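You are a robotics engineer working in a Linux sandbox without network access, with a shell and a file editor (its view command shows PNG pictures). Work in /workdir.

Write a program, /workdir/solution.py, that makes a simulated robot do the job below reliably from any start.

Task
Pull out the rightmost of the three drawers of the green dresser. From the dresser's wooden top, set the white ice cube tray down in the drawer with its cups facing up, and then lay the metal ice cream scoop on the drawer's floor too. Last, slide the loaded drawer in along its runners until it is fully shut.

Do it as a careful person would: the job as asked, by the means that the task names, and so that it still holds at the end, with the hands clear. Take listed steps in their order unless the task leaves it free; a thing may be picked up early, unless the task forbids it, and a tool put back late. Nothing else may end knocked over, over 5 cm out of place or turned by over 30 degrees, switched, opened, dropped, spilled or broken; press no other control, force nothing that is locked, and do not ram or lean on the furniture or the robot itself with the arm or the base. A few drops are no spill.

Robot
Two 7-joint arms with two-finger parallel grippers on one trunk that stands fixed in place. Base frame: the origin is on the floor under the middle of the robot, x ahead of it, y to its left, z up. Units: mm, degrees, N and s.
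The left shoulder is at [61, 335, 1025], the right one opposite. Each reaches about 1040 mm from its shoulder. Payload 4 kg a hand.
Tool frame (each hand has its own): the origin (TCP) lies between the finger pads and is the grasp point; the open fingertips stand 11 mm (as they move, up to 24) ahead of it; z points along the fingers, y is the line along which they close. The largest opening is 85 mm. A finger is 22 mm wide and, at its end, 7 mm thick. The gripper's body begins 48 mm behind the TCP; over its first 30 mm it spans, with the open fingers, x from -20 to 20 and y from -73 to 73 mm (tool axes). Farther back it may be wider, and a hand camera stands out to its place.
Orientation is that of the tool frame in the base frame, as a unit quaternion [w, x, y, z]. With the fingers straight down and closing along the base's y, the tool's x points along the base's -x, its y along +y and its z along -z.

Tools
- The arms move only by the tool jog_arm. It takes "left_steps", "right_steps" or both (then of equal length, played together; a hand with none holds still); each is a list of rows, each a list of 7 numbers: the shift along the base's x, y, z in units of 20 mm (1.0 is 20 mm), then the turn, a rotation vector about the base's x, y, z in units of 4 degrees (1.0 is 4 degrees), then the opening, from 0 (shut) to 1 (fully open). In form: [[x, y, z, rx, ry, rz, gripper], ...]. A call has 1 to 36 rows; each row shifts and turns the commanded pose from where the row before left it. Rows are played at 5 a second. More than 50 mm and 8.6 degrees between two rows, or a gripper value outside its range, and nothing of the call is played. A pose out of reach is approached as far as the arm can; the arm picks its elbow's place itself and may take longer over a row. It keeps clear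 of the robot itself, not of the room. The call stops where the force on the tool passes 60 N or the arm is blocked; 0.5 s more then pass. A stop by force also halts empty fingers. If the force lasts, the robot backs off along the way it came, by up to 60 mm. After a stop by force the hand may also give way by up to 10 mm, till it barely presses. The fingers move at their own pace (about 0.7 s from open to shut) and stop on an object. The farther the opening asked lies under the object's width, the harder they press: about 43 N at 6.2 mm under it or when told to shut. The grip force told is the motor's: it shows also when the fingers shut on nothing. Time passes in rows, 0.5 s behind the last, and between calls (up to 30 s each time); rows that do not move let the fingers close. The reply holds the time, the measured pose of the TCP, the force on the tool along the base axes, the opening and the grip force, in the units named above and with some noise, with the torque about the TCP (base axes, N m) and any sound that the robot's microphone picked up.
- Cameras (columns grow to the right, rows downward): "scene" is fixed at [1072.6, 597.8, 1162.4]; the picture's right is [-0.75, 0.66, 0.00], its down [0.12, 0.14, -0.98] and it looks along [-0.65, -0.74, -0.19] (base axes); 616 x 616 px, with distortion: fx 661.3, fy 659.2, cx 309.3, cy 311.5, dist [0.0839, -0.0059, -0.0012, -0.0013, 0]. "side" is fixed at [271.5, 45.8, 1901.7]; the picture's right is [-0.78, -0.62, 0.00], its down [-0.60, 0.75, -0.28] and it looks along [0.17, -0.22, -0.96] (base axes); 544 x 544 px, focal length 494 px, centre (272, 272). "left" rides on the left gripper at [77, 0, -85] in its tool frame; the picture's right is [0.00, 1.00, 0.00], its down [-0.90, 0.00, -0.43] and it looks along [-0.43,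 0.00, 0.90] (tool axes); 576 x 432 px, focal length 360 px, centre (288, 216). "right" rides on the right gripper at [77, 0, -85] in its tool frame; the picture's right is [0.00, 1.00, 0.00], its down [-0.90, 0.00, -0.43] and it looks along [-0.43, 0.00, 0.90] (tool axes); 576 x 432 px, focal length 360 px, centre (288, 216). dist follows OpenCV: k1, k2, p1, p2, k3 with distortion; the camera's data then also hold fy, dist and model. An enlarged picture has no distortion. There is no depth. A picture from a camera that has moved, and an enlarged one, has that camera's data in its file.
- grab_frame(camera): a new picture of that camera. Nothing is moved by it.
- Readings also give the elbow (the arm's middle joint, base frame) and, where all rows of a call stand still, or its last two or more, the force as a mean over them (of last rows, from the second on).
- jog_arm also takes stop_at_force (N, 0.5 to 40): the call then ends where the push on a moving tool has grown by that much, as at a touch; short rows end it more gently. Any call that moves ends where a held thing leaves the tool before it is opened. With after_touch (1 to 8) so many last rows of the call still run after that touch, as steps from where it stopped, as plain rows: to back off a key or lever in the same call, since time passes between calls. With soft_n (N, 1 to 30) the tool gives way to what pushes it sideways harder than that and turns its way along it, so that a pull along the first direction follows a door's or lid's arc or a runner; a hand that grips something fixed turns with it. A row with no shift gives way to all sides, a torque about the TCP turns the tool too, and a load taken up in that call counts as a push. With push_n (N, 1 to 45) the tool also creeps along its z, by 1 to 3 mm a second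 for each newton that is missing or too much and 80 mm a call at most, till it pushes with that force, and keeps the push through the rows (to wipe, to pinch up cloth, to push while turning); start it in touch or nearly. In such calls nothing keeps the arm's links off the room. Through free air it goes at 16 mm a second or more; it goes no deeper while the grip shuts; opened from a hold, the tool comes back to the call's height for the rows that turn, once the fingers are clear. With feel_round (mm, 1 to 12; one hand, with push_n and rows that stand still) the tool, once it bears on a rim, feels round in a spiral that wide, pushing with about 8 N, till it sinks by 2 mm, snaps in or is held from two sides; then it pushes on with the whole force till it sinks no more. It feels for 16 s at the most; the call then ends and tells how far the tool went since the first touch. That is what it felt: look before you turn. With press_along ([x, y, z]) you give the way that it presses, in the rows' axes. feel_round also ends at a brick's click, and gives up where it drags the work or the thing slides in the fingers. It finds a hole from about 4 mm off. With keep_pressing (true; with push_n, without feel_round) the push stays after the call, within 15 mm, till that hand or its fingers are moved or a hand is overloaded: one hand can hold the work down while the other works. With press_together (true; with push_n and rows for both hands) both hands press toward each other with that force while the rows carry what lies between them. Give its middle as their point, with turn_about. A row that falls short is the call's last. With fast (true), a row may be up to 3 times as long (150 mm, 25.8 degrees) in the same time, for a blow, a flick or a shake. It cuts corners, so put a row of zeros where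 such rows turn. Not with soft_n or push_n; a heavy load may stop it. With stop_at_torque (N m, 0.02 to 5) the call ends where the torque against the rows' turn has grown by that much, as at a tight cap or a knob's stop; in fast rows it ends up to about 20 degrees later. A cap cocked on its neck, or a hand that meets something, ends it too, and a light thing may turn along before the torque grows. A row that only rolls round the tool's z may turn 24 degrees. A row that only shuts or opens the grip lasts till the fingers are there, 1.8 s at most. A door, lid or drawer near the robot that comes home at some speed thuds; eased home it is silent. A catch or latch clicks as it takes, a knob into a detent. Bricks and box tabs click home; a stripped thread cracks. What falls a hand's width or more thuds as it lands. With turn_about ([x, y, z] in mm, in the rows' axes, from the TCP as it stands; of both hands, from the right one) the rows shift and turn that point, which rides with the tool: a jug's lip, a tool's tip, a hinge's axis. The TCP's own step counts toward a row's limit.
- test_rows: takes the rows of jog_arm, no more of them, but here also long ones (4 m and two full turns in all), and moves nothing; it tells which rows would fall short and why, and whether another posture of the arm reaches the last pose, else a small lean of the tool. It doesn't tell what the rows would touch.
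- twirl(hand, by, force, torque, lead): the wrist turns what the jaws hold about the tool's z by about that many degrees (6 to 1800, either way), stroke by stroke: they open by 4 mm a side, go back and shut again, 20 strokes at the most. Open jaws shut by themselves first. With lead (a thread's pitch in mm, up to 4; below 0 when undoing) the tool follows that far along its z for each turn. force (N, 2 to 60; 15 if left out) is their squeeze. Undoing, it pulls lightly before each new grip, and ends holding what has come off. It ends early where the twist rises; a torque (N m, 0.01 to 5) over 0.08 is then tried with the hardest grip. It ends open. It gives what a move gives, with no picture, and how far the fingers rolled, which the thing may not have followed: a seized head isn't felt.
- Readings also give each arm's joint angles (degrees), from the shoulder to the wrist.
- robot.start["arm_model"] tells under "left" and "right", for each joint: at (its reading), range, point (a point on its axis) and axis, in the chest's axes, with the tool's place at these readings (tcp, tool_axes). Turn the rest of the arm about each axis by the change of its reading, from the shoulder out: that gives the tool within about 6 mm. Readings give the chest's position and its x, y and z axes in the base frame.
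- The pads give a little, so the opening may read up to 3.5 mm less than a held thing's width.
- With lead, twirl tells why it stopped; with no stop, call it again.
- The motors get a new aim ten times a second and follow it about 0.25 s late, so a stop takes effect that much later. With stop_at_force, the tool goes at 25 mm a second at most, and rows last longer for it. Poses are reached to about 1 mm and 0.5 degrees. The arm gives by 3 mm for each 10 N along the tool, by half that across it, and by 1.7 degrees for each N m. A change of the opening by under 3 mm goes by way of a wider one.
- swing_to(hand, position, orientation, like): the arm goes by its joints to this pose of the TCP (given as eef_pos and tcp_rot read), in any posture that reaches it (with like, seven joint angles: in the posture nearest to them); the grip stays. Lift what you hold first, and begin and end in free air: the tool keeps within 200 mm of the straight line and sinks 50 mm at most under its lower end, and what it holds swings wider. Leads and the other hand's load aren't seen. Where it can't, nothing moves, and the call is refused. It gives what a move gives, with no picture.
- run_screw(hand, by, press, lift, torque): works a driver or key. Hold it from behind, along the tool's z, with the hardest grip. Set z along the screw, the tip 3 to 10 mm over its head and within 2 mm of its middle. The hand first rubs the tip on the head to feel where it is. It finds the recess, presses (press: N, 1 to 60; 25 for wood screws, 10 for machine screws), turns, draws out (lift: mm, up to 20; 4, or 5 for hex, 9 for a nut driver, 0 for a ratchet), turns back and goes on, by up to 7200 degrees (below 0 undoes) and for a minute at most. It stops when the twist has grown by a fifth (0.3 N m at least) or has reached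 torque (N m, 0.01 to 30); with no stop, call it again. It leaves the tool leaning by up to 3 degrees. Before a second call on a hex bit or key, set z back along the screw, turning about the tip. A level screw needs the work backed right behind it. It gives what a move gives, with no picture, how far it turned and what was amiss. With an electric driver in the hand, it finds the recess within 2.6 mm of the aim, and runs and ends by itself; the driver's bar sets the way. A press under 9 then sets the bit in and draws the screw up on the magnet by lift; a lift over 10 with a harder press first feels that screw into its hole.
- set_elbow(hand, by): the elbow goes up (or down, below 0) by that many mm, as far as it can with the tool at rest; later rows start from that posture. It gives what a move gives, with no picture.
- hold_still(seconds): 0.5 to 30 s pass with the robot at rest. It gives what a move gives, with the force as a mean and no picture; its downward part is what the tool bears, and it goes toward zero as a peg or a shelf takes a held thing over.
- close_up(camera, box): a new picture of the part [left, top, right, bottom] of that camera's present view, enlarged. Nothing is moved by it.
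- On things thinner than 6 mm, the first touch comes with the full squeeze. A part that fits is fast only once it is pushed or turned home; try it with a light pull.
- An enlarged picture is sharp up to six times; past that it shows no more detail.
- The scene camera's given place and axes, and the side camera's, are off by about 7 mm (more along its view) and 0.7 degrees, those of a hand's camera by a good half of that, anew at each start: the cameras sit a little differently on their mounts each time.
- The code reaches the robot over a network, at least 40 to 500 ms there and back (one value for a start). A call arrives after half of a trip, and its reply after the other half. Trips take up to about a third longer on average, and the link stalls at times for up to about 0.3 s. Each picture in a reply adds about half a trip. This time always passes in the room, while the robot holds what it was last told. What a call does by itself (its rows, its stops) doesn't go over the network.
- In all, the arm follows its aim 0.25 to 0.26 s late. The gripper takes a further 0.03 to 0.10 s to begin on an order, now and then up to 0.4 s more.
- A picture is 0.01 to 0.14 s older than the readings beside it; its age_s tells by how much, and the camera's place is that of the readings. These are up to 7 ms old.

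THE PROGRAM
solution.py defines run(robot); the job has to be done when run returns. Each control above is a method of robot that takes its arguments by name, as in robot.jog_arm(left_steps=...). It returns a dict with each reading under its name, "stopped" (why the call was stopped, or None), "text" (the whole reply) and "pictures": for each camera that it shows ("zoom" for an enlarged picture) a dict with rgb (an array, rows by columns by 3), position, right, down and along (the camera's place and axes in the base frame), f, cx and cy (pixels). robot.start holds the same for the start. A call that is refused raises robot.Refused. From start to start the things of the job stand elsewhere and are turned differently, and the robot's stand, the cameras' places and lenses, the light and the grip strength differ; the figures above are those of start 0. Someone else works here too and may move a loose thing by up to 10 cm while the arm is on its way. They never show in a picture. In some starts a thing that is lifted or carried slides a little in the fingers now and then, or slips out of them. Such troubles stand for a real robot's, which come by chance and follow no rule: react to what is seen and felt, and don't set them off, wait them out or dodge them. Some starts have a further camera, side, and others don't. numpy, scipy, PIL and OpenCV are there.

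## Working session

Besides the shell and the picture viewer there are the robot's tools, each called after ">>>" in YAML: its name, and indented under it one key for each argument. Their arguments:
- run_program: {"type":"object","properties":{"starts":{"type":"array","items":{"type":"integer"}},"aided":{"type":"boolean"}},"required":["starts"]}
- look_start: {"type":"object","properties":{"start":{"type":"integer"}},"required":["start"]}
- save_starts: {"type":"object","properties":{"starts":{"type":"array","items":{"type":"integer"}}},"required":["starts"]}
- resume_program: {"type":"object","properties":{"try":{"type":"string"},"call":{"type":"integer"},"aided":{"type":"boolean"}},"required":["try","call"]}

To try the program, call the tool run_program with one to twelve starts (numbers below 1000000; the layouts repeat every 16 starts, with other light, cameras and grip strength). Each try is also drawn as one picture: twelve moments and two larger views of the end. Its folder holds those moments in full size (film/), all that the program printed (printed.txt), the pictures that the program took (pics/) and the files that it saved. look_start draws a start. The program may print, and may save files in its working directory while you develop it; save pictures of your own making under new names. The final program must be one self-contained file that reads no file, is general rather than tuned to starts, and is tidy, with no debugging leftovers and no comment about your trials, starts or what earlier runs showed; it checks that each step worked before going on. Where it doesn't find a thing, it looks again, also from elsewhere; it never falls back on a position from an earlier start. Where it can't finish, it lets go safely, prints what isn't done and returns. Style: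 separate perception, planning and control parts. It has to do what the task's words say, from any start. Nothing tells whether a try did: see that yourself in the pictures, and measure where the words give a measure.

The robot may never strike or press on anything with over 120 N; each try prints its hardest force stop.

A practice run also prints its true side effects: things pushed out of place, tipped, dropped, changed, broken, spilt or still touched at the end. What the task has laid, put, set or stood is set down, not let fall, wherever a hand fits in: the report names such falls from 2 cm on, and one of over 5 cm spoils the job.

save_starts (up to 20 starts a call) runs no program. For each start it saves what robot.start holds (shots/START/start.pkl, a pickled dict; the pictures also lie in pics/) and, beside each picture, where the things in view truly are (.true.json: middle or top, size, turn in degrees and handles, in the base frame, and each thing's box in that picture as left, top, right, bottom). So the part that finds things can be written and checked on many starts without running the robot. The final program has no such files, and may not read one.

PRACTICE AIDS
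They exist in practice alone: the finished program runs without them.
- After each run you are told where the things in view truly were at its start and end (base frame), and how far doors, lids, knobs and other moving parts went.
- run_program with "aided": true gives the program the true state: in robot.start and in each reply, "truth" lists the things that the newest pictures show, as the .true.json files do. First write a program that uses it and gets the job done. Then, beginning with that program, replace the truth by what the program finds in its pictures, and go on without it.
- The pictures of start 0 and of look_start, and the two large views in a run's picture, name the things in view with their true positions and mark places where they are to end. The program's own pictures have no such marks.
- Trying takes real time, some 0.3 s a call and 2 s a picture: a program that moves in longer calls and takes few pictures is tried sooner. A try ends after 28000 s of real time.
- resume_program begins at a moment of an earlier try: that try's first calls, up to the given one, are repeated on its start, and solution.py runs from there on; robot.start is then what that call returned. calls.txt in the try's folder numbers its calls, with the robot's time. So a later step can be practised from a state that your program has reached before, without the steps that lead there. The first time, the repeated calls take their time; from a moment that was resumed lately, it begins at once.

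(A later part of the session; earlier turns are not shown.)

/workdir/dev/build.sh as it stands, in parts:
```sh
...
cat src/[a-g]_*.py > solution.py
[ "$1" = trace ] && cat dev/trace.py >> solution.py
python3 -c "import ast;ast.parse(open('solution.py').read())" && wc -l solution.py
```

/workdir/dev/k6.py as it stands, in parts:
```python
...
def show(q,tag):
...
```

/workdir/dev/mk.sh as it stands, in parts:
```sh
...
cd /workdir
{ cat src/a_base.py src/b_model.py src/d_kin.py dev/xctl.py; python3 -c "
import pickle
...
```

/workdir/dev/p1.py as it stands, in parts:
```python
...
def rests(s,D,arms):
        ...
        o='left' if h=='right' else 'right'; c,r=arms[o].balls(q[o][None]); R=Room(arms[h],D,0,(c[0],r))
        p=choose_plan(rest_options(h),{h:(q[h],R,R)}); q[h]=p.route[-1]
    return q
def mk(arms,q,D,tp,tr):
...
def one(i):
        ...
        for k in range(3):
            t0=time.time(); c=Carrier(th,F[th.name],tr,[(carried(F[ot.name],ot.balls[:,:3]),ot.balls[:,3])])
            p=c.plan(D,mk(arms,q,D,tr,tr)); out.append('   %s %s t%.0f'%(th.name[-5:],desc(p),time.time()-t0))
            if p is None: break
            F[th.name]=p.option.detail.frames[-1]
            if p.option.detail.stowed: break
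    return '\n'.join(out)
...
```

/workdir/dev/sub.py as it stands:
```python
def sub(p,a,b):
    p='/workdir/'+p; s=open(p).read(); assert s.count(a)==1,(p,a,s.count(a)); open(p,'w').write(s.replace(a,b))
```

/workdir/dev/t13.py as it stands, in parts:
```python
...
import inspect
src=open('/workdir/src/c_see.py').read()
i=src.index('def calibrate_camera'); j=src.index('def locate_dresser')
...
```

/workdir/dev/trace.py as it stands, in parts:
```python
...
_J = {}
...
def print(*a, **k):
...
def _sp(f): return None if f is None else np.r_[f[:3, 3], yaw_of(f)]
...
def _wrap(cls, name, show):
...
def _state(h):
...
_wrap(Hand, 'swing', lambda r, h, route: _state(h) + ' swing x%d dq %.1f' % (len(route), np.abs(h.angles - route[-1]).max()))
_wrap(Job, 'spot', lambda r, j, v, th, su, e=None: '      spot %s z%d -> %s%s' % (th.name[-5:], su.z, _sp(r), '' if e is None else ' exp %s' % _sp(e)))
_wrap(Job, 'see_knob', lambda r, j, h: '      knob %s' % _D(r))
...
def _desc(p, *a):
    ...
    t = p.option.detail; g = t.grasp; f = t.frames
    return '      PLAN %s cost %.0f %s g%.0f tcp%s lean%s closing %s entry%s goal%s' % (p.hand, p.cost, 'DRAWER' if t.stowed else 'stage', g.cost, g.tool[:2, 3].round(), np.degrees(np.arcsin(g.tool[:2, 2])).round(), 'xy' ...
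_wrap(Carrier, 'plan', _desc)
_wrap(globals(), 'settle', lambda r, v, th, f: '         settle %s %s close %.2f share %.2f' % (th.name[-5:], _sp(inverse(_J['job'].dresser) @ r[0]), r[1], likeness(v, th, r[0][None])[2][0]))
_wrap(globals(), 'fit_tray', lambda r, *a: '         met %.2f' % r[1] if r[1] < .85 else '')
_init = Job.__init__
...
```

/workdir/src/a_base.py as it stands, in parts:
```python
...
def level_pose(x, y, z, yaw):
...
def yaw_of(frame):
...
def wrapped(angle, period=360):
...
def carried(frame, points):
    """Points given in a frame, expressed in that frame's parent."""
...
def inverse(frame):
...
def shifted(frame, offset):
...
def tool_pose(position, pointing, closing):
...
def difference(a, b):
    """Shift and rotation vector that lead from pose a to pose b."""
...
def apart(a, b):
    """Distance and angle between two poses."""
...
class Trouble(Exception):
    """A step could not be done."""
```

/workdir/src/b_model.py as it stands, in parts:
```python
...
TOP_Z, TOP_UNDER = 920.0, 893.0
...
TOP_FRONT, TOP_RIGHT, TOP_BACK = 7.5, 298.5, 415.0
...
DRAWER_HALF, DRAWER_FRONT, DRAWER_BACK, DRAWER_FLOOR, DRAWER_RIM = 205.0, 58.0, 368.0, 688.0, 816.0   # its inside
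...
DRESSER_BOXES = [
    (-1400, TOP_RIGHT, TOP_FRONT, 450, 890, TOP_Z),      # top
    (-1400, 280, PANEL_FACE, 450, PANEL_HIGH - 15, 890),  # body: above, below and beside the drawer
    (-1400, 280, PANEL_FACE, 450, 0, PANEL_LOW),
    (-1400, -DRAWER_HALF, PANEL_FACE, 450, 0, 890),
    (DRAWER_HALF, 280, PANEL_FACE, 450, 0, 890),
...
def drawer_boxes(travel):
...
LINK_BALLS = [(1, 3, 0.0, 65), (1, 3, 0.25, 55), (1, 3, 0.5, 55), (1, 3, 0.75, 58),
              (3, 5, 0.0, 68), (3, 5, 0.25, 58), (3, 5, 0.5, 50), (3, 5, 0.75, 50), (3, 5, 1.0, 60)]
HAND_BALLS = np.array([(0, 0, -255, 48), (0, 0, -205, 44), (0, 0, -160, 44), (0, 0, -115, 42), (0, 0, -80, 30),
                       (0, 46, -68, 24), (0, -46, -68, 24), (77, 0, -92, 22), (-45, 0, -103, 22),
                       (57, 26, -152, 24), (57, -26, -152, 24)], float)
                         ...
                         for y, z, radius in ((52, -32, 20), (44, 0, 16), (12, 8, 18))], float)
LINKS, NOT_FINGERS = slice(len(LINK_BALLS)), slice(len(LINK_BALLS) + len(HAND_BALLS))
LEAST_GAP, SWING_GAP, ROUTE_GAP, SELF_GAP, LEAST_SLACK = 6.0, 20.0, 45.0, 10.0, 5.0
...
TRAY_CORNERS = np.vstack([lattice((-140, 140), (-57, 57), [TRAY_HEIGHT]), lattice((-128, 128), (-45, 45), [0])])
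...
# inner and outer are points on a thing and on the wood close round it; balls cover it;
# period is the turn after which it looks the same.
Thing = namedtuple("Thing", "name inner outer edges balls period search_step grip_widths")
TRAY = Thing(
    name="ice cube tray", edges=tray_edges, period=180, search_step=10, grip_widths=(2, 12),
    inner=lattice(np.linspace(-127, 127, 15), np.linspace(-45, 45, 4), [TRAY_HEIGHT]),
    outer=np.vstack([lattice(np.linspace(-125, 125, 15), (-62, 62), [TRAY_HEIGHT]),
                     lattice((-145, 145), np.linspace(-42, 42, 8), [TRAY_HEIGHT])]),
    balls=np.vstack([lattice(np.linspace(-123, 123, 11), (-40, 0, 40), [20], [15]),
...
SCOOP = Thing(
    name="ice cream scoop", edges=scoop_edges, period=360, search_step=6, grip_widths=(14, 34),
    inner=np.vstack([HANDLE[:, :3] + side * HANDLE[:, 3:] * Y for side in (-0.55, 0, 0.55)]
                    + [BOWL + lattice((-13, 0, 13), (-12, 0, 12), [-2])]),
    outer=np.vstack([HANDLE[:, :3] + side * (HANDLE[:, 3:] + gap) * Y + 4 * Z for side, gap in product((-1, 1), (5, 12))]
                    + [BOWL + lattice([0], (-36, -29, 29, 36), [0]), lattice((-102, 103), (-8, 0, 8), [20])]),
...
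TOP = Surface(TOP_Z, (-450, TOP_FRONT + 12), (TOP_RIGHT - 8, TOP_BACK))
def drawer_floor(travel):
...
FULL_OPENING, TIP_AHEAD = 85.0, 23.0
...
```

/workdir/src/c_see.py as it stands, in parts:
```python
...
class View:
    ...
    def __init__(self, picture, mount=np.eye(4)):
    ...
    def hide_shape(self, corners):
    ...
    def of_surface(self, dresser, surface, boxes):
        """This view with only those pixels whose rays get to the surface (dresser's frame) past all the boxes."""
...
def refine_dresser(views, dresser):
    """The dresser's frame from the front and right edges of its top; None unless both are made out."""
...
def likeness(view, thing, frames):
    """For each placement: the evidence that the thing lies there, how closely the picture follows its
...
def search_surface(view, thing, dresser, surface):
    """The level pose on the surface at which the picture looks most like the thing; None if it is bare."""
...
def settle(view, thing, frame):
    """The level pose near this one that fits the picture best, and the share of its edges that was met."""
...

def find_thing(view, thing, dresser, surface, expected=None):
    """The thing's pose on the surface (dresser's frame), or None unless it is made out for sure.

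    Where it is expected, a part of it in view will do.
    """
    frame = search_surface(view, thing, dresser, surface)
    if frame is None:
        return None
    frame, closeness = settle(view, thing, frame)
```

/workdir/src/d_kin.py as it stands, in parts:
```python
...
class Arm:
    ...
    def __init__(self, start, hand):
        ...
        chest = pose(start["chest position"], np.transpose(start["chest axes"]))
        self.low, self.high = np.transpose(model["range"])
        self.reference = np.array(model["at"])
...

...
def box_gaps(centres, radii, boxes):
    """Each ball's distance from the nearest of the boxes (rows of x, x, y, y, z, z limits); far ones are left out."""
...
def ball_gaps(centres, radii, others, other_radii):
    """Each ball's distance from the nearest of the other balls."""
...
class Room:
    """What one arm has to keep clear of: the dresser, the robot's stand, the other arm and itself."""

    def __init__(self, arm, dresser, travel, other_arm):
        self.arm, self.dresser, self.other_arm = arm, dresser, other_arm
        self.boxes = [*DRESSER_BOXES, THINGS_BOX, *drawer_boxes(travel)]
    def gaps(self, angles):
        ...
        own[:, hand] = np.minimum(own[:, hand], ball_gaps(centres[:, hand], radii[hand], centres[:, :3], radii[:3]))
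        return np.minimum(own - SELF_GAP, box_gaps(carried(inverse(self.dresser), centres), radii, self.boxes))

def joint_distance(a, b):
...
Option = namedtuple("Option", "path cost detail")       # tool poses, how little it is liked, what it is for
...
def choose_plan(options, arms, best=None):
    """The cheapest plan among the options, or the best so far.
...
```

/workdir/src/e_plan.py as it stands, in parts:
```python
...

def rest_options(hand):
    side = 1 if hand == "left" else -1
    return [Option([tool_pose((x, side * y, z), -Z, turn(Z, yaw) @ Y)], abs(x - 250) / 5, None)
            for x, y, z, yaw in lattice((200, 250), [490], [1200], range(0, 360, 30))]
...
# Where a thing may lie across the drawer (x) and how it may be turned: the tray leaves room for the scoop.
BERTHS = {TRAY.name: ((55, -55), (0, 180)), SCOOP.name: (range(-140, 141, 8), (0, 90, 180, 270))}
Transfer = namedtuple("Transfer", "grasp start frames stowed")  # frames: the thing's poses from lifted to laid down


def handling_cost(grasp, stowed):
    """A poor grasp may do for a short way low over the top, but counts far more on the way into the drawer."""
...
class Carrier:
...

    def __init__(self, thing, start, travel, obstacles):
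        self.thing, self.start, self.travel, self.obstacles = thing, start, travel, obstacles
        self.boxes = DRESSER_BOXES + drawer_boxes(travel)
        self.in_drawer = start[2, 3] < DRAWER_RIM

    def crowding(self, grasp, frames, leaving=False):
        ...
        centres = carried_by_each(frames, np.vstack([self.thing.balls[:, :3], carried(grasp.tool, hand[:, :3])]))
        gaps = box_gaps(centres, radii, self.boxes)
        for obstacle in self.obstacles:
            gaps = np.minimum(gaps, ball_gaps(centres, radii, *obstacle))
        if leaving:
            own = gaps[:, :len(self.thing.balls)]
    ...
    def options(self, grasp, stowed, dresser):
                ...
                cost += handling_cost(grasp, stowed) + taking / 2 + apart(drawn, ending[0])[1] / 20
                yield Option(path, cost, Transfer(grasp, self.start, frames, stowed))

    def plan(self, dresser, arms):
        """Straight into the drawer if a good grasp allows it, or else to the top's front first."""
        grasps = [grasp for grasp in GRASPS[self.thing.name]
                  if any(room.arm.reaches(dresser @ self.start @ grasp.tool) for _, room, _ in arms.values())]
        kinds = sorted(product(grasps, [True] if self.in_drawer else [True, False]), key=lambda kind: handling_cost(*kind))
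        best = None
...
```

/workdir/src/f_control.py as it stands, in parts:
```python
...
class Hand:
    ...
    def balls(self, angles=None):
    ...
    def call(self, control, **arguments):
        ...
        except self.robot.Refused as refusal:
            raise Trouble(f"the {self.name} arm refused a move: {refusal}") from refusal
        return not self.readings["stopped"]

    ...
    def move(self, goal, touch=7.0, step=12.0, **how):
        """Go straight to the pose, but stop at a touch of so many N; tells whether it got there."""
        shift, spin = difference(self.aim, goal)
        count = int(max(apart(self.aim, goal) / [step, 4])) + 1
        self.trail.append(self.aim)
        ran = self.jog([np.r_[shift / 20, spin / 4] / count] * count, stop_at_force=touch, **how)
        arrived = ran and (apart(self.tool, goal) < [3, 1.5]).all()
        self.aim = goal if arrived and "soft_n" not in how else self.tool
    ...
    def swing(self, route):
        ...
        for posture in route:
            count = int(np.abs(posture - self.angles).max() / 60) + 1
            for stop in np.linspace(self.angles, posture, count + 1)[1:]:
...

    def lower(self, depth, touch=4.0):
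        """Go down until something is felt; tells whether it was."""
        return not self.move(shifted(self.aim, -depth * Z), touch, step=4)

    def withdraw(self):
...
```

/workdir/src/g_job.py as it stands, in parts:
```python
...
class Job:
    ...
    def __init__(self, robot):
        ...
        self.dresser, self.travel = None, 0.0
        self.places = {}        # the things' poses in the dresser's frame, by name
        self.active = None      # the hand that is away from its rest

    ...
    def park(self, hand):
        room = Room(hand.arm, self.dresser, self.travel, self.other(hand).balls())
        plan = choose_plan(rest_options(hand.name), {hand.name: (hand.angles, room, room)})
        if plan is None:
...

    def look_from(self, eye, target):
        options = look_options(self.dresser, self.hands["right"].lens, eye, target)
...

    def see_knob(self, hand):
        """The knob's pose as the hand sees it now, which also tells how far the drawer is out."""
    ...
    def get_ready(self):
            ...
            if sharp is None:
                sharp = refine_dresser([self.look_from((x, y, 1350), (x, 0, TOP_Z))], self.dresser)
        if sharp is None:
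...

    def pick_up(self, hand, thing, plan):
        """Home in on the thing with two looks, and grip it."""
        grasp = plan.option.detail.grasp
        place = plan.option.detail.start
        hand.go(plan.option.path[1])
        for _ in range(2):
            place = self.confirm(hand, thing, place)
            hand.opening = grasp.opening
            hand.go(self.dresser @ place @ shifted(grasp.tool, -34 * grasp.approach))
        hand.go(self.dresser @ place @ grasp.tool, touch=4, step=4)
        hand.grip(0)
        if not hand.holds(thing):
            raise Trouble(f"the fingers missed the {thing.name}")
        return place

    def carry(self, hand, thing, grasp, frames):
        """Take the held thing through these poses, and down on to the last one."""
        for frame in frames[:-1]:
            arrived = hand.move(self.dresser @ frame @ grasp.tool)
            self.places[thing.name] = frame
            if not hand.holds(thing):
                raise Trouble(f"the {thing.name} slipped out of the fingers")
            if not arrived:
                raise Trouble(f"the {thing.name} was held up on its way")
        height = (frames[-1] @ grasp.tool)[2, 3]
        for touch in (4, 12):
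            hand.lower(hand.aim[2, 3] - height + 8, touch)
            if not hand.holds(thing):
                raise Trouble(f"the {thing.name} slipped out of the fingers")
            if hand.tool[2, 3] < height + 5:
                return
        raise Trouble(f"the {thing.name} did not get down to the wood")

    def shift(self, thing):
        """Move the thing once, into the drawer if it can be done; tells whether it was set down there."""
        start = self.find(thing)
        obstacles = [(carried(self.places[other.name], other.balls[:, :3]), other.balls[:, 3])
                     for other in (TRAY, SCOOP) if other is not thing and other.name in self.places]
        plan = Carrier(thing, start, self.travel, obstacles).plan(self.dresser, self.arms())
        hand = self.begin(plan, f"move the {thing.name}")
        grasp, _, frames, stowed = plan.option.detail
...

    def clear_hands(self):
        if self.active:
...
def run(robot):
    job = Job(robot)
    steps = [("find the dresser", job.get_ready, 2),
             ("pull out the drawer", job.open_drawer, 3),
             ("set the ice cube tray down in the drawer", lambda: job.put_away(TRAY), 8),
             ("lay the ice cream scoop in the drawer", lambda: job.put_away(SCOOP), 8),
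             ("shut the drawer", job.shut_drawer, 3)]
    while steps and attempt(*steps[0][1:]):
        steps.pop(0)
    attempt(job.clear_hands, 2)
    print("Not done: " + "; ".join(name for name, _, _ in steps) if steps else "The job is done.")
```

```bash
cd /workdir/dev; python3 - <<'E'
from sub import sub
s=open('/workdir/src/c_see.py').read()
s=s[:s.index('def find_thing')]+'''def find_thing(view, thing, dresser, surface, expected=None):
    """The thing's pose on the surface (dresser's frame), or None unless it is made out for sure.

    Where it is expected, a part of it in view will do; elsewhere nearly all of it has to show.
    """
    guesses = [(search_surface(view, thing, dresser, surface), 0.85, 0.0)]
    if expected is not None:
        guesses.append((dresser @ level_pose(*expected[:2, 3], surface.z, yaw_of(expected)), 0.3, 0.08))
    best, best_quality = None, 1.0
    for guess, least_share, trust in guesses:
        if guess is not None:
            frame, met = settle(view, thing, guess)
            _, (closeness,), (share,) = likeness(view, thing, frame[None])
            quality = met + closeness / 2 + trust
            if share > least_share and quality > best_quality:
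                best, best_quality = inverse(dresser) @ frame, quality
    return best
'''
open('/workdir/src/c_see.py','w').write(s)

# arms and room
sub('src/b_model.py','LINKS, NOT_FINGERS = slice(len(LINK_BALLS)), slice(len(LINK_BALLS) + len(HAND_BALLS))','ELBOW, LINKS, NOT_FINGERS = 4, slice(len(LINK_BALLS)), slice(len(LINK_BALLS) + len(HAND_BALLS))')
sub('src/b_model.py','''# period is the turn after which it looks the same.
Thing = namedtuple("Thing", "name inner outer edges balls period search_step grip_widths")''','''# period is the turn after which it looks the same; sag is how far an end may hang once it has slid in the fingers.
Thing = namedtuple("Thing", "name inner outer edges balls period search_step grip_widths sag")''')
sub('src/b_model.py','grip_widths=(2, 12),','grip_widths=(2, 12), sag=35,')
sub('src/b_model.py','grip_widths=(14, 34),','grip_widths=(14, 34), sag=18,')
sub('src/d_kin.py','''        self.low, self.high = np''','''        self.side = 1 if hand == "left" else -1
        self.barred = []        # postures that the arm would not swing to
        self.low, self.high = np''')
sub('src/d_kin.py','''    """What one arm has to keep clear of: the dresser, the robot's stand, the other arm and itself."""''','''    """What one arm has to keep clear of: the dresser, the robot's stand, the other arm and itself.

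    The elbow also stays on its own side of the trunk.
    """''')
sub('src/d_kin.py','''        return np.minimum(own - SELF_GAP, box''','''        own[:, ELBOW] = np.minimum(own[:, ELBOW], self.arm.side * centres[:, ELBOW, 1] - SELF_GAP)
        for posture in self.arm.barred:
            own[:, ELBOW] = np.minimum(own[:, ELBOW], 2 * joint_distance(angles, posture))
        return np.minimum(own - SELF_GAP, box''')
sub('src/e_plan.py','''def rest_options(hand):
    side = 1 if hand == "left" else -1
    return [Option([tool_pose((x, side * y, z)''','''def rest_options(arm):
    return [Option([tool_pose((x, arm.side * y, z)''')
sub('src/e_plan.py','''BERTHS = {TRAY.name: ((55, -55), (0, 180)),''','''TRAY_BERTH = 55
BERTHS = {TRAY.name: ([TRAY_BERTH], (0, 180)),''')
sub('src/e_plan.py','''self.in_drawer = start[2, 3] < DRAWER_RIM''','''self.in_drawer = in_drawer(start)''')
sub('src/e_plan.py','''def handling_cost(''','''def in_drawer(place):
    return place[2, 3] < DRAWER_RIM


def balls_of(thing, place):
    return carried(place, thing.balls[:, :3]), thing.balls[:, 3]


def handling_cost(''')
sub('src/e_plan.py','''    def plan(self, dresser, arms):
        """Straight into the drawer if a good grasp allows it, or else to the top's front first."""''','''    def plan(self, dresser, arms, may_stage):
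        """Straight into the drawer if a good grasp allows it, or else, if it may, to the top's front first."""''')
sub('src/e_plan.py','''        kinds = sorted(product(grasps, [True] if self.in_drawer else [True, False]), key=lambda kind: handling_cost(*kind))''','''        endings = [True, False] if may_stage and not self.in_drawer else [True]
        kinds = sorted(product(grasps, endings), key=lambda kind: handling_cost(*kind))''')

# control
sub('src/f_control.py','''            raise Trouble(f"the {self.name} arm refused a move: {refusal}") from refusal
''','''            print(f"The {self.name} arm refused a move: {refusal}")
            return False
''')
sub('src/f_control.py','''        shift, spin = difference(self.aim, goal)
        count''','''        if apart(self.aim, goal).max() < 0.1:
            return True
        shift, spin = difference(self.aim, goal)
        count''')
sub('src/f_control.py','< [3, 1.5]).all()','< [6, 2.5]).all()')
sub('src/f_control.py','.max() / 60) + 1','.max() / 30) + 1')
sub('src/f_control.py','''> 15:
''','''> 15:
                    self.arm.barred.append(stop)
''')
sub('src/f_control.py','''    def lower(self, depth, touch=4.0):
        """Go down until something is felt; tells whether it was."""
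        return not self.move(shifted(self.aim, -depth * Z), touch, step=4)
''','''    def set_down(self, thing, height):
        """Lower the held thing until it rests, with the tool at about this height; tells whether it does.

        If it has slid in the fingers and touches early with one end, it is pressed level.
        """
        self.move(shifted(self.aim, (height - 8 - self.aim[2, 3]) * Z), touch=4, step=4)
        if self.holds(thing) and 5 < self.tool[2, 3] - height < thing.sag:
            self.jog([np.zeros(6)] * 12, push_n=18, press_along=[0, 0, -1])
            self.aim = self.tool
        return self.tool[2, 3] - height < 15
''')

s=open('/workdir/src/g_job.py').read()
a=s.index('    def look_from('); b=s.index('    def see_knob(')
s=s[:a]+'''    def look(self, lookout=None):
        """The view from a lookout, or from where the hand is; None if there is no way there."""
        if lookout:
            plan = choose_plan(look_options(self.dresser, self.hands["right"].lens, *lookout), self.arms())
            if plan is None:
                return None
            self.begin(plan, "look round")
        return self.active and self.view(self.active.name, self.active.picture())

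    def spot(self, view, thing, surface):
        """Look for a thing in one view and note where it is; tells whether it was seen."""
        if view is None:
            return False
        view = view.of_surface(self.dresser, surface, DRESSER_BOXES + drawer_boxes(self.travel))
        if thing is SCOOP and TRAY.name in self.places:
            view.hide_shape(carried(self.dresser @ self.places[TRAY.name], TRAY_CORNERS))
        place = find_thing(view, thing, self.dresser, surface, self.places.get(thing.name))
        if place is not None:
            self.places[thing.name] = place
        return place is not None

    def find(self, thing):
        """Search the top and the drawer, beginning where the thing was last; tells whether it was found."""
        areas = [(TOP, TOP_LOOKOUTS), (drawer_floor(self.travel), drawer_lookouts(self.travel))]
        last = self.places.get(thing.name)
        if last is not None and (in_drawer(last) or last[1, 3] < TOP_FRONT):
            areas.reverse()
        first = [] if thing is TRAY and last is None else [None]
        return any(self.spot(self.look(lookout), thing, surface)
                   for surface, lookouts in areas for lookout in first + lookouts)

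    def survey(self):
        """Find the things whose places are in doubt."""
        for thing in (TRAY, SCOOP):
            if thing.name not in self.sure and not self.find(thing):
                if thing is TRAY or thing.name not in self.stowed:
                    raise Trouble(f"the {thing.name} is nowhere to be seen")
                print("The scoop was felt to rest on the drawer's floor, though no picture shows it for sure.")
            self.sure.add(thing.name)

    def confirm(self, thing):
        """The thing's pose as the hand sees it now, if that is about where it was."""
        expected = self.places[thing.name]
        seen = self.spot(self.look(), thing, drawer_floor(self.travel) if in_drawer(expected) else TOP)
        if not seen or (apart(self.places[thing.name], expected) > [25, 10]).any():
            raise Trouble(f"the {thing.name} is not where it was")
        return self.places[thing.name]

'''+s[b:]
a=s.index('    def pick_up('); b=s.index('    def clear_hands(')
s=s[:a]+'''    def pick_up(self, hand, thing, plan):
        """Home in on the thing with two looks, and grip it."""
        grasp = plan.option.detail.grasp
        hand.go(plan.option.path[1])
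        for _ in range(2):
            place = self.confirm(thing)
            hand.opening = grasp.opening
            hand.go(self.dresser @ place @ shifted(grasp.tool, -34 * grasp.approach))
        hand.go(self.dresser @ place @ grasp.tool, touch=4, step=4)
        hand.grip(0)
        self.stowed.discard(thing.name)
        if not hand.holds(thing):
            raise Trouble(f"the fingers missed the {thing.name}")
        return place

    def carry(self, hand, thing, grasp, frames):
        """Take the held thing through these poses, and down on to the last one."""
        for frame in frames:
            goal = self.dresser @ frame @ grasp.tool
            arrived = hand.set_down(thing, goal[2, 3]) if frame is frames[-1] else hand.move(goal)
            self.places[thing.name] = inverse(self.dresser) @ hand.tool @ inverse(grasp.tool)
            if not hand.holds(thing):
                raise Trouble(f"the {thing.name} slipped out of the fingers")
            if not arrived:
                raise Trouble(f"the {thing.name} was held up on its way")

    def shift(self, thing, plan):
        """Move the thing as planned; if it is held up on the way, put it back where it was."""
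        hand = self.begin(plan, f"move the {thing.name}")
        grasp, frames, stows = plan.option.detail
        sure, self.sure = self.sure, set()
        try:
            place = self.pick_up(hand, thing, plan)
            taken = len(hand.trail)
            try:
                self.carry(hand, thing, grasp, [shifted(place, LIFT * Z), *frames[1:]])
            except Trouble:
                if hand.holds(thing):
                    for tool in hand.trail[:taken:-1]:
                        hand.move(tool, touch=12)
                    hand.set_down(thing, (place @ grasp.tool)[2, 3])
                    self.places[thing.name] = place
                raise
        finally:
            if hand.opening < FULL_OPENING:
                hand.grip(grasp.opening)
                hand.withdraw()
        self.sure = sure - {thing.name}
        if stows:
            self.stowed.add(thing.name)

    def lies_well(self, thing):
        """Whether the thing lies on the drawer's floor, clear of the other one."""
        gaps = ball_gaps(*balls_of(SCOOP, self.places[SCOOP.name]), *balls_of(TRAY, self.places[TRAY.name]))
        return in_drawer(self.places[thing.name]) and gaps.min() > -8

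    def is_put_away(self, thing):
        """Whether the thing was set down in the drawer and lies there, the tray with room for the scoop."""
        place = self.places[thing.name]
        in_berth = abs(place[0, 3] - TRAY_BERTH) < 20 and abs(wrapped(yaw_of(place), 180)) < 8
        return thing.name in self.stowed and self.lies_well(thing) and (SCOOP.name in self.stowed or in_berth)

    def put_away(self, thing):
        """Bring the thing into the drawer, by way of the top's front if need be."""
        other = SCOOP if thing is TRAY else TRAY
        self.survey()
        for may_stage in (True, False):
            if self.is_put_away(thing):
                return
            carrier = Carrier(thing, self.places[thing.name], self.travel, balls_of(other, self.places[other.name]))
            plan = carrier.plan(self.dresser, self.arms(), may_stage)
            if plan is None and self.lies_well(thing):
                print(f"The {thing.name} lies in the drawer where no hand can take it again.")
                return
            self.shift(thing, plan)
            self.survey()
        if not self.is_put_away(thing):
            raise Trouble(f"the {thing.name} does not lie in the drawer as it should")

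    def stow_tray(self):
        self.put_away(TRAY)

    def stow_scoop(self):
        """Lay the scoop beside the tray; a tray that has left its place is set right first."""
        self.put_away(TRAY)
        self.put_away(SCOOP)

'''+s[b:]
open('/workdir/src/g_job.py','w').write(s)
sub('src/g_job.py','''        self.places = {}        # the things' poses in the dresser's frame, by name
''','''        self.places = {}        # where the things were last seen or held (dresser's frame), by name
        self.sure = set()       # the names of those whose places can be relied on
        self.stowed = set()     # the names of those that were set down in the drawer
''')
sub('src/g_job.py','rest_options(hand.name)','rest_options(hand.arm)')
sub('src/g_job.py','''                sharp = refine_dresser([self.look_from((x, y, 1350), (x, 0, TOP_Z))], self.dresser)''','''                view = self.look(((x, y, 1350), (x, 0, TOP_Z)))
                sharp = view and refine_dresser([view], self.dresser)''')
sub('src/g_job.py','''    steps = [("find the dresser", job.get_ready, 2),
             ("pull out the drawer", job.open_drawer, 3),
             ("set the ice cube tray down in the drawer", lambda: job.put_away(TRAY), 8),
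             ("lay the ice cream scoop in the drawer", lambda: job.put_away(SCOOP), 8),
             ("shut the drawer", job.shut_drawer, 3)]''','''    steps = [("find the dresser", job.get_ready, 4),
             ("pull out the drawer", job.open_drawer, 4),
             ("set the ice cube tray down in the drawer", job.stow_tray, 12),
             ("lay the ice cream scoop in the drawer", job.stow_scoop, 12),
             ("shut the drawer", job.shut_drawer, 4)]''')
sub('src/g_job.py','attempt(job.clear_hands, 2)','attempt(job.clear_hands, 4)')
sub('src/e_plan.py','''Transfer = namedtuple("Transfer", "grasp start frames stowed")  # frames: the thing's poses from lifted to laid down''','''Transfer = namedtuple("Transfer", "grasp frames stows")         # frames: the thing's poses from lifted to laid down''')
sub('src/e_plan.py','Transfer(grasp, self.start, frames, stowed)','Transfer(grasp, frames, stowed)')
sub('src/e_plan.py','''    def __init__(self, thing, start, travel, obstacles):
        self.thing, self.start, self.travel, self.obstacles = thing, start, travel, obstacles''','''    def __init__(self, thing, start, travel, obstacle):
        self.thing, self.start, self.travel, self.obstacle = thing, start, travel, obstacle''')
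sub('src/e_plan.py','''        gaps = box_gaps(centres, radii, self.boxes)
        for obstacle in self.obstacles:
            gaps = np.minimum(gaps, ball_gaps(centres, radii, *obstacle))
''','''        gaps = np.minimum(box_gaps(centres, radii, self.boxes), ball_gaps(centres, radii, *self.obstacle))
''')
s=open('/workdir/src/e_plan.py').read().replace('stowed','stows'); open('/workdir/src/e_plan.py','w').write(s)

# trace
sub('dev/trace.py','''_wrap(Job, 'spot', lambda r, j, v, th, su, e=None: '      spot %s z%d -> %s%s' % (th.name[-5:], su.z, _sp(r), '' if e is None else ' exp %s' % _sp(e)))''','''_wrap(Job, 'spot', lambda r, j, v, th, su: '      spot %s z%d -> %s' % (th.name[-5:], su.z, _sp(j.places[th.name]) if r else None))
_wrap(Hand, 'set_down', lambda r, h, th, z: _state(h) + ' set_down %s high %.1f' % (r, h.tool[2, 3] - z))''')
sub('dev/trace.py','t.stowed','t.stows')
sub('dev/trace.py',''''         settle %s %s close %.2f share %.2f' % (th.name[-5:], _sp(inverse(_J['job'].dresser) @ r[0]), r[1], likeness(v, th, r[0][None])[2][0]))
_wrap(globals(), 'fit_tray', lambda r, *a: '         met %.2f' % r[1] if r[1] < .85 else '')''',''''         settle %s %s met %.2f close %.2f share %.2f' % (th.name[-5:], _sp(inverse(_J['job'].dresser) @ r[0]), r[1], *[x[0] for x in likeness(v, th, r[0][None])[1:]]))''')
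sub('dev/p1.py','rest_options(h)','rest_options(arms[h])')
sub('dev/p1.py','t.stowed','t.stows')
sub('dev/p1.py','''[(carried(F[ot.name],ot.balls[:,:3]),ot.balls[:,3])])
            p=c.plan(D,mk(arms,q,D,tr,tr));''','''balls_of(ot,F[ot.name]))
            p=c.plan(D,mk(arms,q,D,tr,tr),k==0);''')
sub('dev/p1.py','detail.stowed','detail.stows')
E
./build.sh trace; time OMP_NUM_THREADS=1 python3 p1.py $(seq 0 15) 2>&1 | cut -c1-175
```

```text
1444 solution.py
0 travel 270 open left 9 [ 0.7  0.7 -0.2] 270| shut left 9 [ 0.7  0.7 -0.2]| look left 7 0  t3
    tray right cost 33(opt 24) DRAWER g4 tcp[35.  0.] point[-0.  0.] clos1 entry[  25. -104.  180.] goal[  55. -104.  180.] route2 t3
   scoop right cost 61(opt 50) DRAWER g10 tcp[-25.   3.] point[  0. -10.] clos1 entry[-132. -104. -110.] goal[-132. -110.  -90.] route2 t4
1 travel 270 open left 10 [ 0.7  0.7 -0.2] 270| shut left 10 [ 0.7  0.7 -0.2]| look left 7 0  t3
    tray right cost 77(opt 71) stage g23 tcp[-18. -26.] point[ 0. 20.] clos0 entry[60. 80.  0.] goal[60. 80.  0.] route2 t3
    tray right cost 14(opt 8) DRAWER g0 tcp[0. 0.] point[-0.  0.] clos1 entry[  25. -104.    0.] goal[  55. -104.    0.] route2 t4
   scoop left cost 66(opt 59) DRAWER g10 tcp[-18.   0.] point[-25.   0.] clos1 entry[-116.  -86.  -50.] goal[-116.  -32.  -90.] route1 t3
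2 travel 226 open left 10 [ 0.7  0.7 -0. ] 226| shut left 10 [ 0.7  0.7 -0. ]| look left 9 0  t3
    tray right cost 81(opt 67) stage g17 tcp[-18. -20.] point[ -0. -10.] clos0 entry[ 20. 140. 180.] goal[ 20. 140. 180.] route2 t4
    tray right cost 19(opt 11) DRAWER g0 tcp[0. 0.] point[-0.  0.] clos1 entry[ 25. -84. 180.] goal[ 55. -72. 180.] route2 t3
   scoop right cost 57(opt 48) stage g2 tcp[-22.   0.] point[-12.   0.] clos1 entry[20. 80.  0.] goal[20. 80.  0.] route3 t5
   scoop right cost 55(opt 46) DRAWER g0 tcp[-25.   0.] point[0. 0.] clos1 entry[-94. -66.  30.] goal[-124.  -30.   90.] route2 t4
3 travel 270 open left 9 [ 0.7  0.7 -0.2] 270| shut left 9 [ 0.7  0.7 -0.2]| look left 6 0  t3
    tray right cost 38(opt 29) DRAWER g6 tcp[2. 0.] point[-8.  0.] clos1 entry[  25. -104.    0.] goal[  55. -104.    0.] route2 t2
   scoop left cost 72(opt 66) stage g20 tcp[-34.   3.] point[25. -9.] clos1 entry[ 20.  80. 180.] goal[ 20.  80. 180.] route1 t2
   scoop right cost 39(opt 32) DRAWER g0 tcp[-25.   0.] point[0. 0.] clos1 entry[ -94. -104.  -90.] goal[-124. -110.  -90.] route2 t4
4 travel 226 open left 10 [ 0.7  0.7 -0. ] 226| shut left 10 [ 0.7  0.7 -0. ]| look left 9 0  t3
    tray right cost 78(opt 68) stage g17 tcp[-18. -24.] point[ 0. 10.] clos0 entry[20. 80.  0.] goal[20. 80.  0.] route2 t3
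    tray right cost 23(opt 11) DRAWER g0 tcp[0. 0.] point[-0.  0.] clos1 entry[ 25. -84.   0.] goal[ 55. -72.   0.] route2 t3
   scoop right cost 88(opt 59) stage g12 tcp[-21.   3.] point[-12. -10.] clos1 entry[ 20.  80. 180.] goal[ 20.  80. 180.] route3 t3
   scoop right cost 55(opt 40) DRAWER g0 tcp[-25.   0.] point[0. 0.] clos1 entry[-94. -72. 150.] goal[-124.  -66.   90.] route2 t3
5 travel 270 open left 10 [ 0.7  0.7 -0.2] 270| shut left 10 [ 0.7  0.7 -0.2]| look left 7 0  t3
    tray right cost 29(opt 23) DRAWER g4 tcp[35.  0.] point[-0.  0.] clos1 entry[  25. -104.    0.] goal[  55. -104.    0.] route2 t3
   scoop right cost 69(opt 60) stage g10 tcp[-32.   0.] point[25.  0.] clos1 entry[ 20.  80. 180.] goal[ 20.  80. 180.] route2 t3
   scoop right cost 34(opt 27) DRAWER g0 tcp[-25.   0.] point[0. 0.] clos1 entry[-124. -104.  110.] goal[-124.  -98.   90.] route2 t4
6 travel 270 open left 9 [ 0.7  0.7 -0.2] 270| shut left 9 [ 0.7  0.7 -0.2]| look left 6 0  t3
    tray right cost 25(opt 8) DRAWER g0 tcp[0. 0.] point[-0.  0.] clos1 entry[  25. -104.    0.] goal[  55. -104.    0.] route2 t3
   scoop right cost 91(opt 81) stage g27 tcp[-36.   0.] point[40.  0.] clos1 entry[ 20.  80. 180.] goal[ 20.  80. 180.] route2 t4
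   scoop right cost 40(opt 29) DRAWER g0 tcp[-25.   0.] point[0. 0.] clos1 entry[-124.  -98. -110.] goal[-124. -110.  -90.] route2 t5
7 travel 270 open left 10 [ 0.7  0.7 -0. ] 270| shut left 10 [ 0.7  0.7 -0. ]| look left 7 0  t3
    tray right cost 40(opt 25) DRAWER g4 tcp[35.  0.] point[-0.  0.] clos1 entry[  25. -104.  180.] goal[  55. -104.  180.] route2 t4
   scoop right cost 97(opt 87) stage g40 tcp[-25.   7.] point[  0. -20.] clos1 entry[ 20.  80. 180.] goal[ 20.  80. 180.] route2 t3
   scoop right cost 39(opt 29) DRAWER g0 tcp[-25.   0.] point[0. 0.] clos1 entry[-124.  -98. -110.] goal[-124. -110.  -90.] route2 t5
8 travel 270 open left 9 [ 0.7  0.7 -0.2] 270| shut left 9 [ 0.7  0.7 -0.2]| look left 6 0  t3
    tray right cost 95(opt 84) stage g31 tcp[ 53. -26.] point[ 0. 20.] clos0 entry[20. 80.  0.] goal[20. 80.  0.] route2 t3
    tray right cost 19(opt 8) DRAWER g0 tcp[0. 0.] point[-0.  0.] clos1 entry[  25. -104.    0.] goal[  55. -104.    0.] route2 t4
   scoop left cost 81(opt 59) DRAWER g10 tcp[-18.   0.] point[-25.   0.] clos1 entry[ -86.  -62. -150.] goal[-116.  -32.  -90.] route1 t2
9 travel 270 open left 10 [ 0.7  0.7 -0.2] 270| shut left 9 [ 0.7  0.7 -0.2]| look left 7 0  t2
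    tray right cost 74(opt 68) stage g23 tcp[-18. -26.] point[ 0. 20.] clos0 entry[20. 80.  0.] goal[20. 80.  0.] route1 t3
    tray right cost 13(opt 8) DRAWER g0 tcp[0. 0.] point[-0.  0.] clos1 entry[  25. -104.    0.] goal[  55. -104.    0.] route1 t4
   scoop right cost 80(opt 73) stage g27 tcp[-14.   0.] point[-40.   0.] clos1 entry[20. 80.  0.] goal[20. 80.  0.] route1 t3
   scoop right cost 39(opt 29) DRAWER g0 tcp[-25.   0.] point[0. 0.] clos1 entry[-124. -104.  110.] goal[-124.  -98.   90.] route1 t4
10 travel 226 open left 10 [ 0.7  0.7 -0. ] 226| shut left 10 [ 0.7  0.7 -0. ]| look left 8 0  t3
    tray right cost 82(opt 63) stage g17 tcp[ 18. -24.] point[ 0. 10.] clos0 entry[20. 80.  0.] goal[20. 80.  0.] route2 t3
    tray right cost 19(opt 11) DRAWER g0 tcp[0. 0.] point[-0.  0.] clos1 entry[ 25. -84.   0.] goal[ 55. -72.   0.] route2 t2
   scoop right cost 73(opt 60) stage g12 tcp[-21.   3.] point[-12. -10.] clos1 entry[ 20.  80. 180.] goal[ 20.  80. 180.] route2 t3
   scoop right cost 48(opt 40) DRAWER g0 tcp[-25.   0.] point[0. 0.] clos1 entry[-94. -72. 150.] goal[-124.  -66.   90.] route2 t2
11 travel 270 open left 9 [ 0.7  0.7 -0.2] 270| shut left 9 [ 0.7  0.7 -0.2]| look left 6 0  t3
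    tray right cost 84(opt 74) stage g20 tcp[-39.   0.] point[15. -0.] clos1 entry[ 20.  80. 180.] goal[ 20.  80. 180.] route3 t5
    tray right cost 20(opt 8) DRAWER g0 tcp[0. 0.] point[-0.  0.] clos1 entry[  25. -104.  180.] goal[  55. -104.  180.] route2 t3
   scoop left cost 93(opt 82) stage g27 tcp[-36.   0.] point[40.  0.] clos1 entry[20. 80. 45.] goal[20. 80. 45.] route1 t2
   scoop right cost 44(opt 29) DRAWER g0 tcp[-25.   0.] point[0. 0.] clos1 entry[ -94. -104.   90.] goal[-124.  -98.   90.] route2 t5
12 travel 270 open left 10 [ 0.7  0.7 -0. ] 270| shut left 10 [ 0.7  0.7 -0. ]| look left 7 0  t3
    tray right cost 85(opt 73) stage g27 tcp[-18.  28.] point[ -0. -30.] clos0 entry[ 20.  80. 180.] goal[ 20.  80. 180.] route2 t2
    tray right cost 20(opt 8) DRAWER g0 tcp[0. 0.] point[-0.  0.] clos1 entry[  25. -104.  180.] goal[  55. -104.  180.] route2 t4
   scoop right cost 60(opt 49) DRAWER g10 tcp[-25.   3.] point[  0. -10.] clos1 entry[-132. -104. -110.] goal[-132. -110.  -90.] route2 t4
13 travel 270 open left 9 [ 0.7  0.7 -0.2] 270| shut left 9 [ 0.7  0.7 -0.2]| look left 6 0  t3
    tray right cost 59(opt 41) DRAWER g10 tcp[37.  0.] point[-8.  0.] clos1 entry[  25. -104.  180.] goal[  55. -104.  180.] route2 t1
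   scoop left cost 89(opt 80) stage g27 tcp[-14.   0.] point[-40.   0.] clos1 entry[ 20.  80. -45.] goal[ 20.  80. -45.] route1 t2
   scoop right cost 38(opt 29) DRAWER g0 tcp[-25.   0.] point[0. 0.] clos1 entry[-124.  -98. -110.] goal[-124. -110.  -90.] route2 t4
14 travel 270 open left 9 [ 0.7  0.7 -0.2] 270| shut left 9 [ 0.7  0.7 -0.2]| look left 6 0  t3
    tray right cost 72(opt 60) DRAWER g17 tcp[-18. -24.] point[ 0. 10.] clos0 entry[ 25. -74.   0.] goal[ 55. -74.   0.] route2 t8
   scoop right cost 80(opt 69) stage g20 tcp[-16.   3.] point[-25.  -9.] clos1 entry[20. 80.  0.] goal[20. 80.  0.] route2 t2
   scoop right cost 45(opt 31) DRAWER g0 tcp[-25.   0.] point[0. 0.] clos1 entry[-124. -104.  110.] goal[-124.  -68.   90.] route2 t5
15 travel 270 open left 9 [ 0.7  0.7 -0.2] 270| shut left 9 [ 0.7  0.7 -0.2]| look left 6 0  t2
    tray right cost 97(opt 81) DRAWER g23 tcp[18. 26.] point[ -0. -20.] clos0 entry[ 25. -74. 180.] goal[ 55. -62. 180.] route2 t3
   scoop right cost 48(opt 32) DRAWER g2 tcp[-22.   0.] point[-12.   0.] clos1 entry[ -94. -110.  -50.] goal[-124.  -98.  -90.] route2 t4
real	1m53.377s
user	3m34.153s
sys	0m3.757s
```

>>> run_program:
  starts: [7,10,12,15,16,17,18,19]
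  aided: true

```text
start 7: the program ran to its end; ended at 279 s after 96 calls; force stops 0; side effects: none; picture: runs/017_start7/film.png
truly, at the start (base frame, mm): right dresser drawer middle [617.0, -250.0, 736.0], slid to 0.0 (shut 0.0, open 280.0); ice cube tray middle [543.0, -352.0, 936.0], turned 62.0 degrees; ice cream scoop middle [774.0, -142.0, 933.0], turned 96.0 degrees; honey jar middle [668.0, -456.0, 1307.0], turned -135.0 degrees; lid middle [668.0, -456.0, 1351.0], turned -135.0 degrees
truly, at the end (base frame, mm): right dresser drawer middle [617.0, -250.0, 736.0], slid to 0.0 (shut 0.0, open 280.0); ice cube tray middle [588.0, -299.0, 704.0], turned 45.0 degrees; ice cream scoop middle [722.0, -165.0, 701.0], turned 135.0 degrees; honey jar middle [668.0, -456.0, 1307.0], turned -135.0 degrees; lid middle [668.0, -456.0, 1351.0], turned -135.0 degrees
truly, parts that move: right dresser drawer slides from 0 (shut) to 280 (open) mm: 0 at the start, 0 to 266.8 on the way, 0 at the end; right dresser door turns from 0 (shut) to 100 (open) degrees: 0 at the start, 0 to 0 on the way, 0 at the end; middle dresser drawer slides from 0 (shut) to 280 (open) mm: 0 at the start, 0 to 0 on the way, 0 at the end
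The job is done.

start 10: the program ran to its end; ended at 548 s after 196 calls; force stops 0; side effects: none; picture: runs/017_start10/film.png
truly, at the start (base frame, mm): right dresser drawer middle [582.0, -214.0, 736.0], slid to 0.0 (shut 0.0, open 280.0); ice cube tray middle [558.0, -361.0, 936.0], turned -177.0 degrees; ice cream scoop middle [735.0, -112.0, 933.0], turned 101.0 degrees; honey jar middle [633.0, -421.0, 1307.0], turned -135.0 degrees; lid middle [633.0, -421.0, 1351.0], turned -135.0 degrees
truly, at the end (base frame, mm): right dresser drawer middle [582.0, -214.0, 736.0], slid to 0.0 (shut 0.0, open 280.0); ice cube tray middle [544.0, -255.0, 704.0], turned -135.0 degrees; ice cream scoop middle [675.0, -131.0, 701.0], turned -44.0 degrees; honey jar middle [633.0, -421.0, 1307.0], turned -135.0 degrees; lid middle [633.0, -421.0, 1351.0], turned -135.0 degrees
truly, parts that move: right dresser drawer slides from 0 (shut) to 280 (open) mm: 0 at the start, 0 to 223.6 on the way, 0 at the end; right dresser door turns from 0 (shut) to 100 (open) degrees: 0 at the start, 0 to 0 on the way, 0 at the end; middle dresser drawer slides from 0 (shut) to 280 (open) mm: 0 at the start, 0 to 0 on the way, 0 at the end
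Trouble: the ice cube tray slipped out of the fingers
Trouble: the right hand was held up
Trouble: the right hand was held up
Trouble: the right hand was held up
The job is done.

start 12: the program ran to its end; ended at 383 s after 150 calls; force stops 0; side effects: none; picture: runs/017_start12/film.png
truly, at the start (base frame, mm): right dresser drawer middle [617.0, -250.0, 736.0], slid to 0.0 (shut 0.0, open 280.0); ice cube tray middle [745.0, -377.0, 936.0], turned 40.0 degrees; ice cream scoop middle [708.0, -47.0, 933.0], turned 100.0 degrees; honey jar middle [668.0, -456.0, 1307.0], turned -135.0 degrees; lid middle [668.0, -456.0, 1351.0], turned -135.0 degrees
truly, at the end (base frame, mm): right dresser drawer middle [617.0, -250.0, 736.0], slid to 0.0 (shut 0.0, open 280.0); ice cube tray middle [590.0, -298.0, 704.0], turned 46.0 degrees; ice cream scoop middle [718.0, -161.0, 701.0], turned 135.0 degrees; honey jar middle [668.0, -456.0, 1307.0], turned -135.0 degrees; lid middle [668.0, -456.0, 1351.0], turned -135.0 degrees
truly, parts that move: right dresser drawer slides from 0 (shut) to 280 (open) mm: 0 at the start, 0 to 269 on the way, 0 at the end; right dresser door turns from 0 (shut) to 100 (open) degrees: 0 at the start, 0 to 0 on the way, 0 at the end; sugar jar lid turns from 0 (shut) to 115 (open) degrees: -0 at the start, -0 to -0 on the way, -0 at the end; sugar jar clip turns from 0 (shut) to 80 (open) degrees: -0 at the start, -0 to -0 on the way, -0 at the end; middle dresser drawer slides from 0 (shut) to 280 (open) mm: 0 at the start, 0 to 0 on the way, 0 at the end
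Trouble: the ice cube tray slipped out of the fingers
The job is done.

start 15: the program ran to its end; ended at 802 s after 286 calls; force stops 0; side effects: ice cream scoop was dropped, not set down; ice cream scoop was let fall 26 cm into its place; picture: runs/017_start15/film.png
truly, at the start (base frame, mm): right dresser drawer middle [688.0, -179.0, 736.0], slid to 0.0 (shut 0.0, open 280.0); ice cube tray middle [720.0, -348.0, 936.0], turned 56.0 degrees; ice cream scoop middle [678.0, -117.0, 933.0], turned -177.0 degrees; honey jar middle [739.0, -385.0, 1307.0], turned -135.0 degrees; lid middle [739.0, -385.0, 1351.0], turned -135.0 degrees
truly, at the end (base frame, mm): right dresser drawer middle [500.0, 10.0, 736.0], slid to 266.7 (shut 0.0, open 280.0); ice cube tray middle [492.0, -62.0, 704.0], turned 45.0 degrees; right dresser drawer top [544.0, -35.0, 688.0], turned -135.0 degrees; ice cream scoop middle [591.0, 74.0, 701.0], turned -37.0 degrees
truly, parts that move: right dresser drawer slides from 0 (shut) to 280 (open) mm: 0 at the start, 0 to 266.8 on the way, 266.7 at the end; right dresser door turns from 0 (shut) to 100 (open) degrees: 0 at the start, 0 to 0 on the way, 0 at the end
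Trouble: the ice cube tray slipped out of the fingers
Trouble: the ice cube tray is not where it was
Trouble: the ice cream scoop slipped out of the fingers
Trouble: the left hand was held up
Trouble: the left hand was held up
Trouble: the left hand was held up
Trouble: the left hand was held up
Trouble: the left hand was held up
Trouble: the ice cream scoop is not where it was
Trouble: the left hand was held up
Trouble: the left hand was held up
Trouble: the left hand was held up
Trouble: the ice cream scoop is not where it was
Trouble: the ice cream scoop is not where it was
Not done: lay the ice cream scoop in the drawer; shut the drawer

start 16: the program ran to its end; ended at 287 s after 98 calls; force stops 0; side effects: none; picture: runs/017_start16/film.png
truly, at the start (base frame, mm): right dresser drawer middle [653.0, -285.0, 736.0], slid to 0.0 (shut 0.0, open 280.0); ice cube tray middle [565.0, -425.0, 936.0], turned 133.0 degrees; ice cream scoop middle [721.0, -211.0, 933.0], turned 75.0 degrees; honey jar middle [704.0, -491.0, 1307.0], turned -135.0 degrees; lid middle [704.0, -491.0, 1351.0], turned -135.0 degrees
truly, at the end (base frame, mm): right dresser drawer middle [653.0, -285.0, 736.0], slid to 0.0 (shut 0.0, open 280.0); ice cube tray middle [624.0, -337.0, 704.0], turned 45.0 degrees; ice cream scoop middle [755.0, -202.0, 701.0], turned 135.0 degrees
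truly, parts that move: right dresser drawer slides from 0 (shut) to 280 (open) mm: 0 at the start, 0 to 269.6 on the way, 0 at the end; right dresser door turns from 0 (shut) to 100 (open) degrees: 0 at the start, 0 to 0 on the way, 0 at the end
The job is done.

start 17: the program ran to its end; ended at 357 s after 130 calls; force stops 0; side effects: none; picture: runs/017_start17/film.png
truly, at the start (base frame, mm): right dresser drawer middle [617.0, -179.0, 736.0], slid to 0.0 (shut 0.0, open 280.0); ice cube tray middle [659.0, -284.0, 936.0], turned -139.0 degrees; ice cream scoop middle [713.0, -11.0, 933.0], turned -174.0 degrees; honey jar middle [668.0, -385.0, 1307.0], turned -135.0 degrees; lid middle [668.0, -385.0, 1351.0], turned -135.0 degrees
truly, at the end (base frame, mm): right dresser drawer middle [617.0, -179.0, 736.0], slid to 0.0 (shut 0.0, open 280.0); ice cube tray middle [589.0, -228.0, 704.0], turned -135.0 degrees; ice cream scoop middle [729.0, -92.0, 701.0], turned 134.0 degrees; honey jar middle [668.0, -385.0, 1307.0], turned -135.0 degrees
truly, parts that move: right dresser drawer slides from 0 (shut) to 280 (open) mm: 0 at the start, 0 to 268.6 on the way, 0 at the end; right dresser door turns from 0 (shut) to 100 (open) degrees: 0 at the start, 0 to 0 on the way, 0 at the end; middle dresser drawer slides from 0 (shut) to 280 (open) mm: 0 at the start, 0 to 0 on the way, 0 at the end
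Trouble: the ice cream scoop is not where it was
The job is done.

start 18: the program ran to its end; ended at 368 s after 133 calls; force stops 0; side effects: none; picture: runs/017_start18/film.png
truly, at the start (base frame, mm): right dresser drawer middle [582.0, -214.0, 736.0], slid to 0.0 (shut 0.0, open 280.0); ice cube tray middle [583.0, -281.0, 936.0], turned 44.0 degrees; ice cream scoop middle [617.0, -40.0, 933.0], turned -146.0 degrees; honey jar middle [633.0, -421.0, 1307.0], turned -135.0 degrees; lid middle [633.0, -421.0, 1351.0], turned -135.0 degrees
truly, at the end (base frame, mm): right dresser drawer middle [582.0, -214.0, 736.0], slid to 0.0 (shut 0.0, open 280.0); ice cube tray middle [547.0, -255.0, 704.0], turned 45.0 degrees; ice cream scoop middle [702.0, -156.0, 701.0], turned -45.0 degrees; honey jar middle [633.0, -421.0, 1307.0], turned -135.0 degrees; lid middle [633.0, -421.0, 1351.0], turned -135.0 degrees
truly, parts that move: right dresser drawer slides from 0 (shut) to 280 (open) mm: 0 at the start, 0 to 227.4 on the way, 0 at the end; right dresser door turns from 0 (shut) to 100 (open) degrees: 0 at the start, 0 to 0 on the way, 0 at the end; middle dresser drawer slides from 0 (shut) to 280 (open) mm: 0 at the start, 0 to 0 on the way, 0 at the end
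The job is done.

start 19: the program ran to its end; ended at 486 s after 186 calls; force stops 0; side effects: none; picture: runs/017_start19/film.png
truly, at the start (base frame, mm): right dresser drawer middle [653.0, -144.0, 736.0], slid to 0.0 (shut 0.0, open 280.0); ice cube tray middle [709.0, -148.0, 936.0], turned 155.0 degrees; ice cream scoop middle [829.0, 154.0, 933.0], turned 35.0 degrees; honey jar middle [704.0, -350.0, 1307.0], turned -135.0 degrees; lid middle [704.0, -350.0, 1351.0], turned -135.0 degrees
truly, at the end (base frame, mm): right dresser drawer middle [653.0, -144.0, 736.0], slid to 0.0 (shut 0.0, open 280.0); ice cube tray middle [623.0, -190.0, 704.0], turned -135.0 degrees; ice cream scoop middle [745.0, -62.0, 701.0], turned 136.0 degrees
truly, parts that move: right dresser drawer slides from 0 (shut) to 280 (open) mm: 0 at the start, 0 to 266.2 on the way, 0 at the end; right dresser door turns from 0 (shut) to 100 (open) degrees: 0 at the start, 0 to 0 on the way, 0 at the end; sugar jar lid turns from 0 (shut) to 115 (open) degrees: -0 at the start, -0 to -0 on the way, -0 at the end; sugar jar clip turns from 0 (shut) to 80 (open) degrees: -0 at the start, -0 to -0 on the way, -0 at the end; middle dresser drawer slides from 0 (shut) to 280 (open) mm: 0 at the start, 0 to 0 on the way, 0 at the end
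Trouble: the ice cream scoop is nowhere to be seen
Trouble: the ice cream scoop is nowhere to be seen
The job is done.
```

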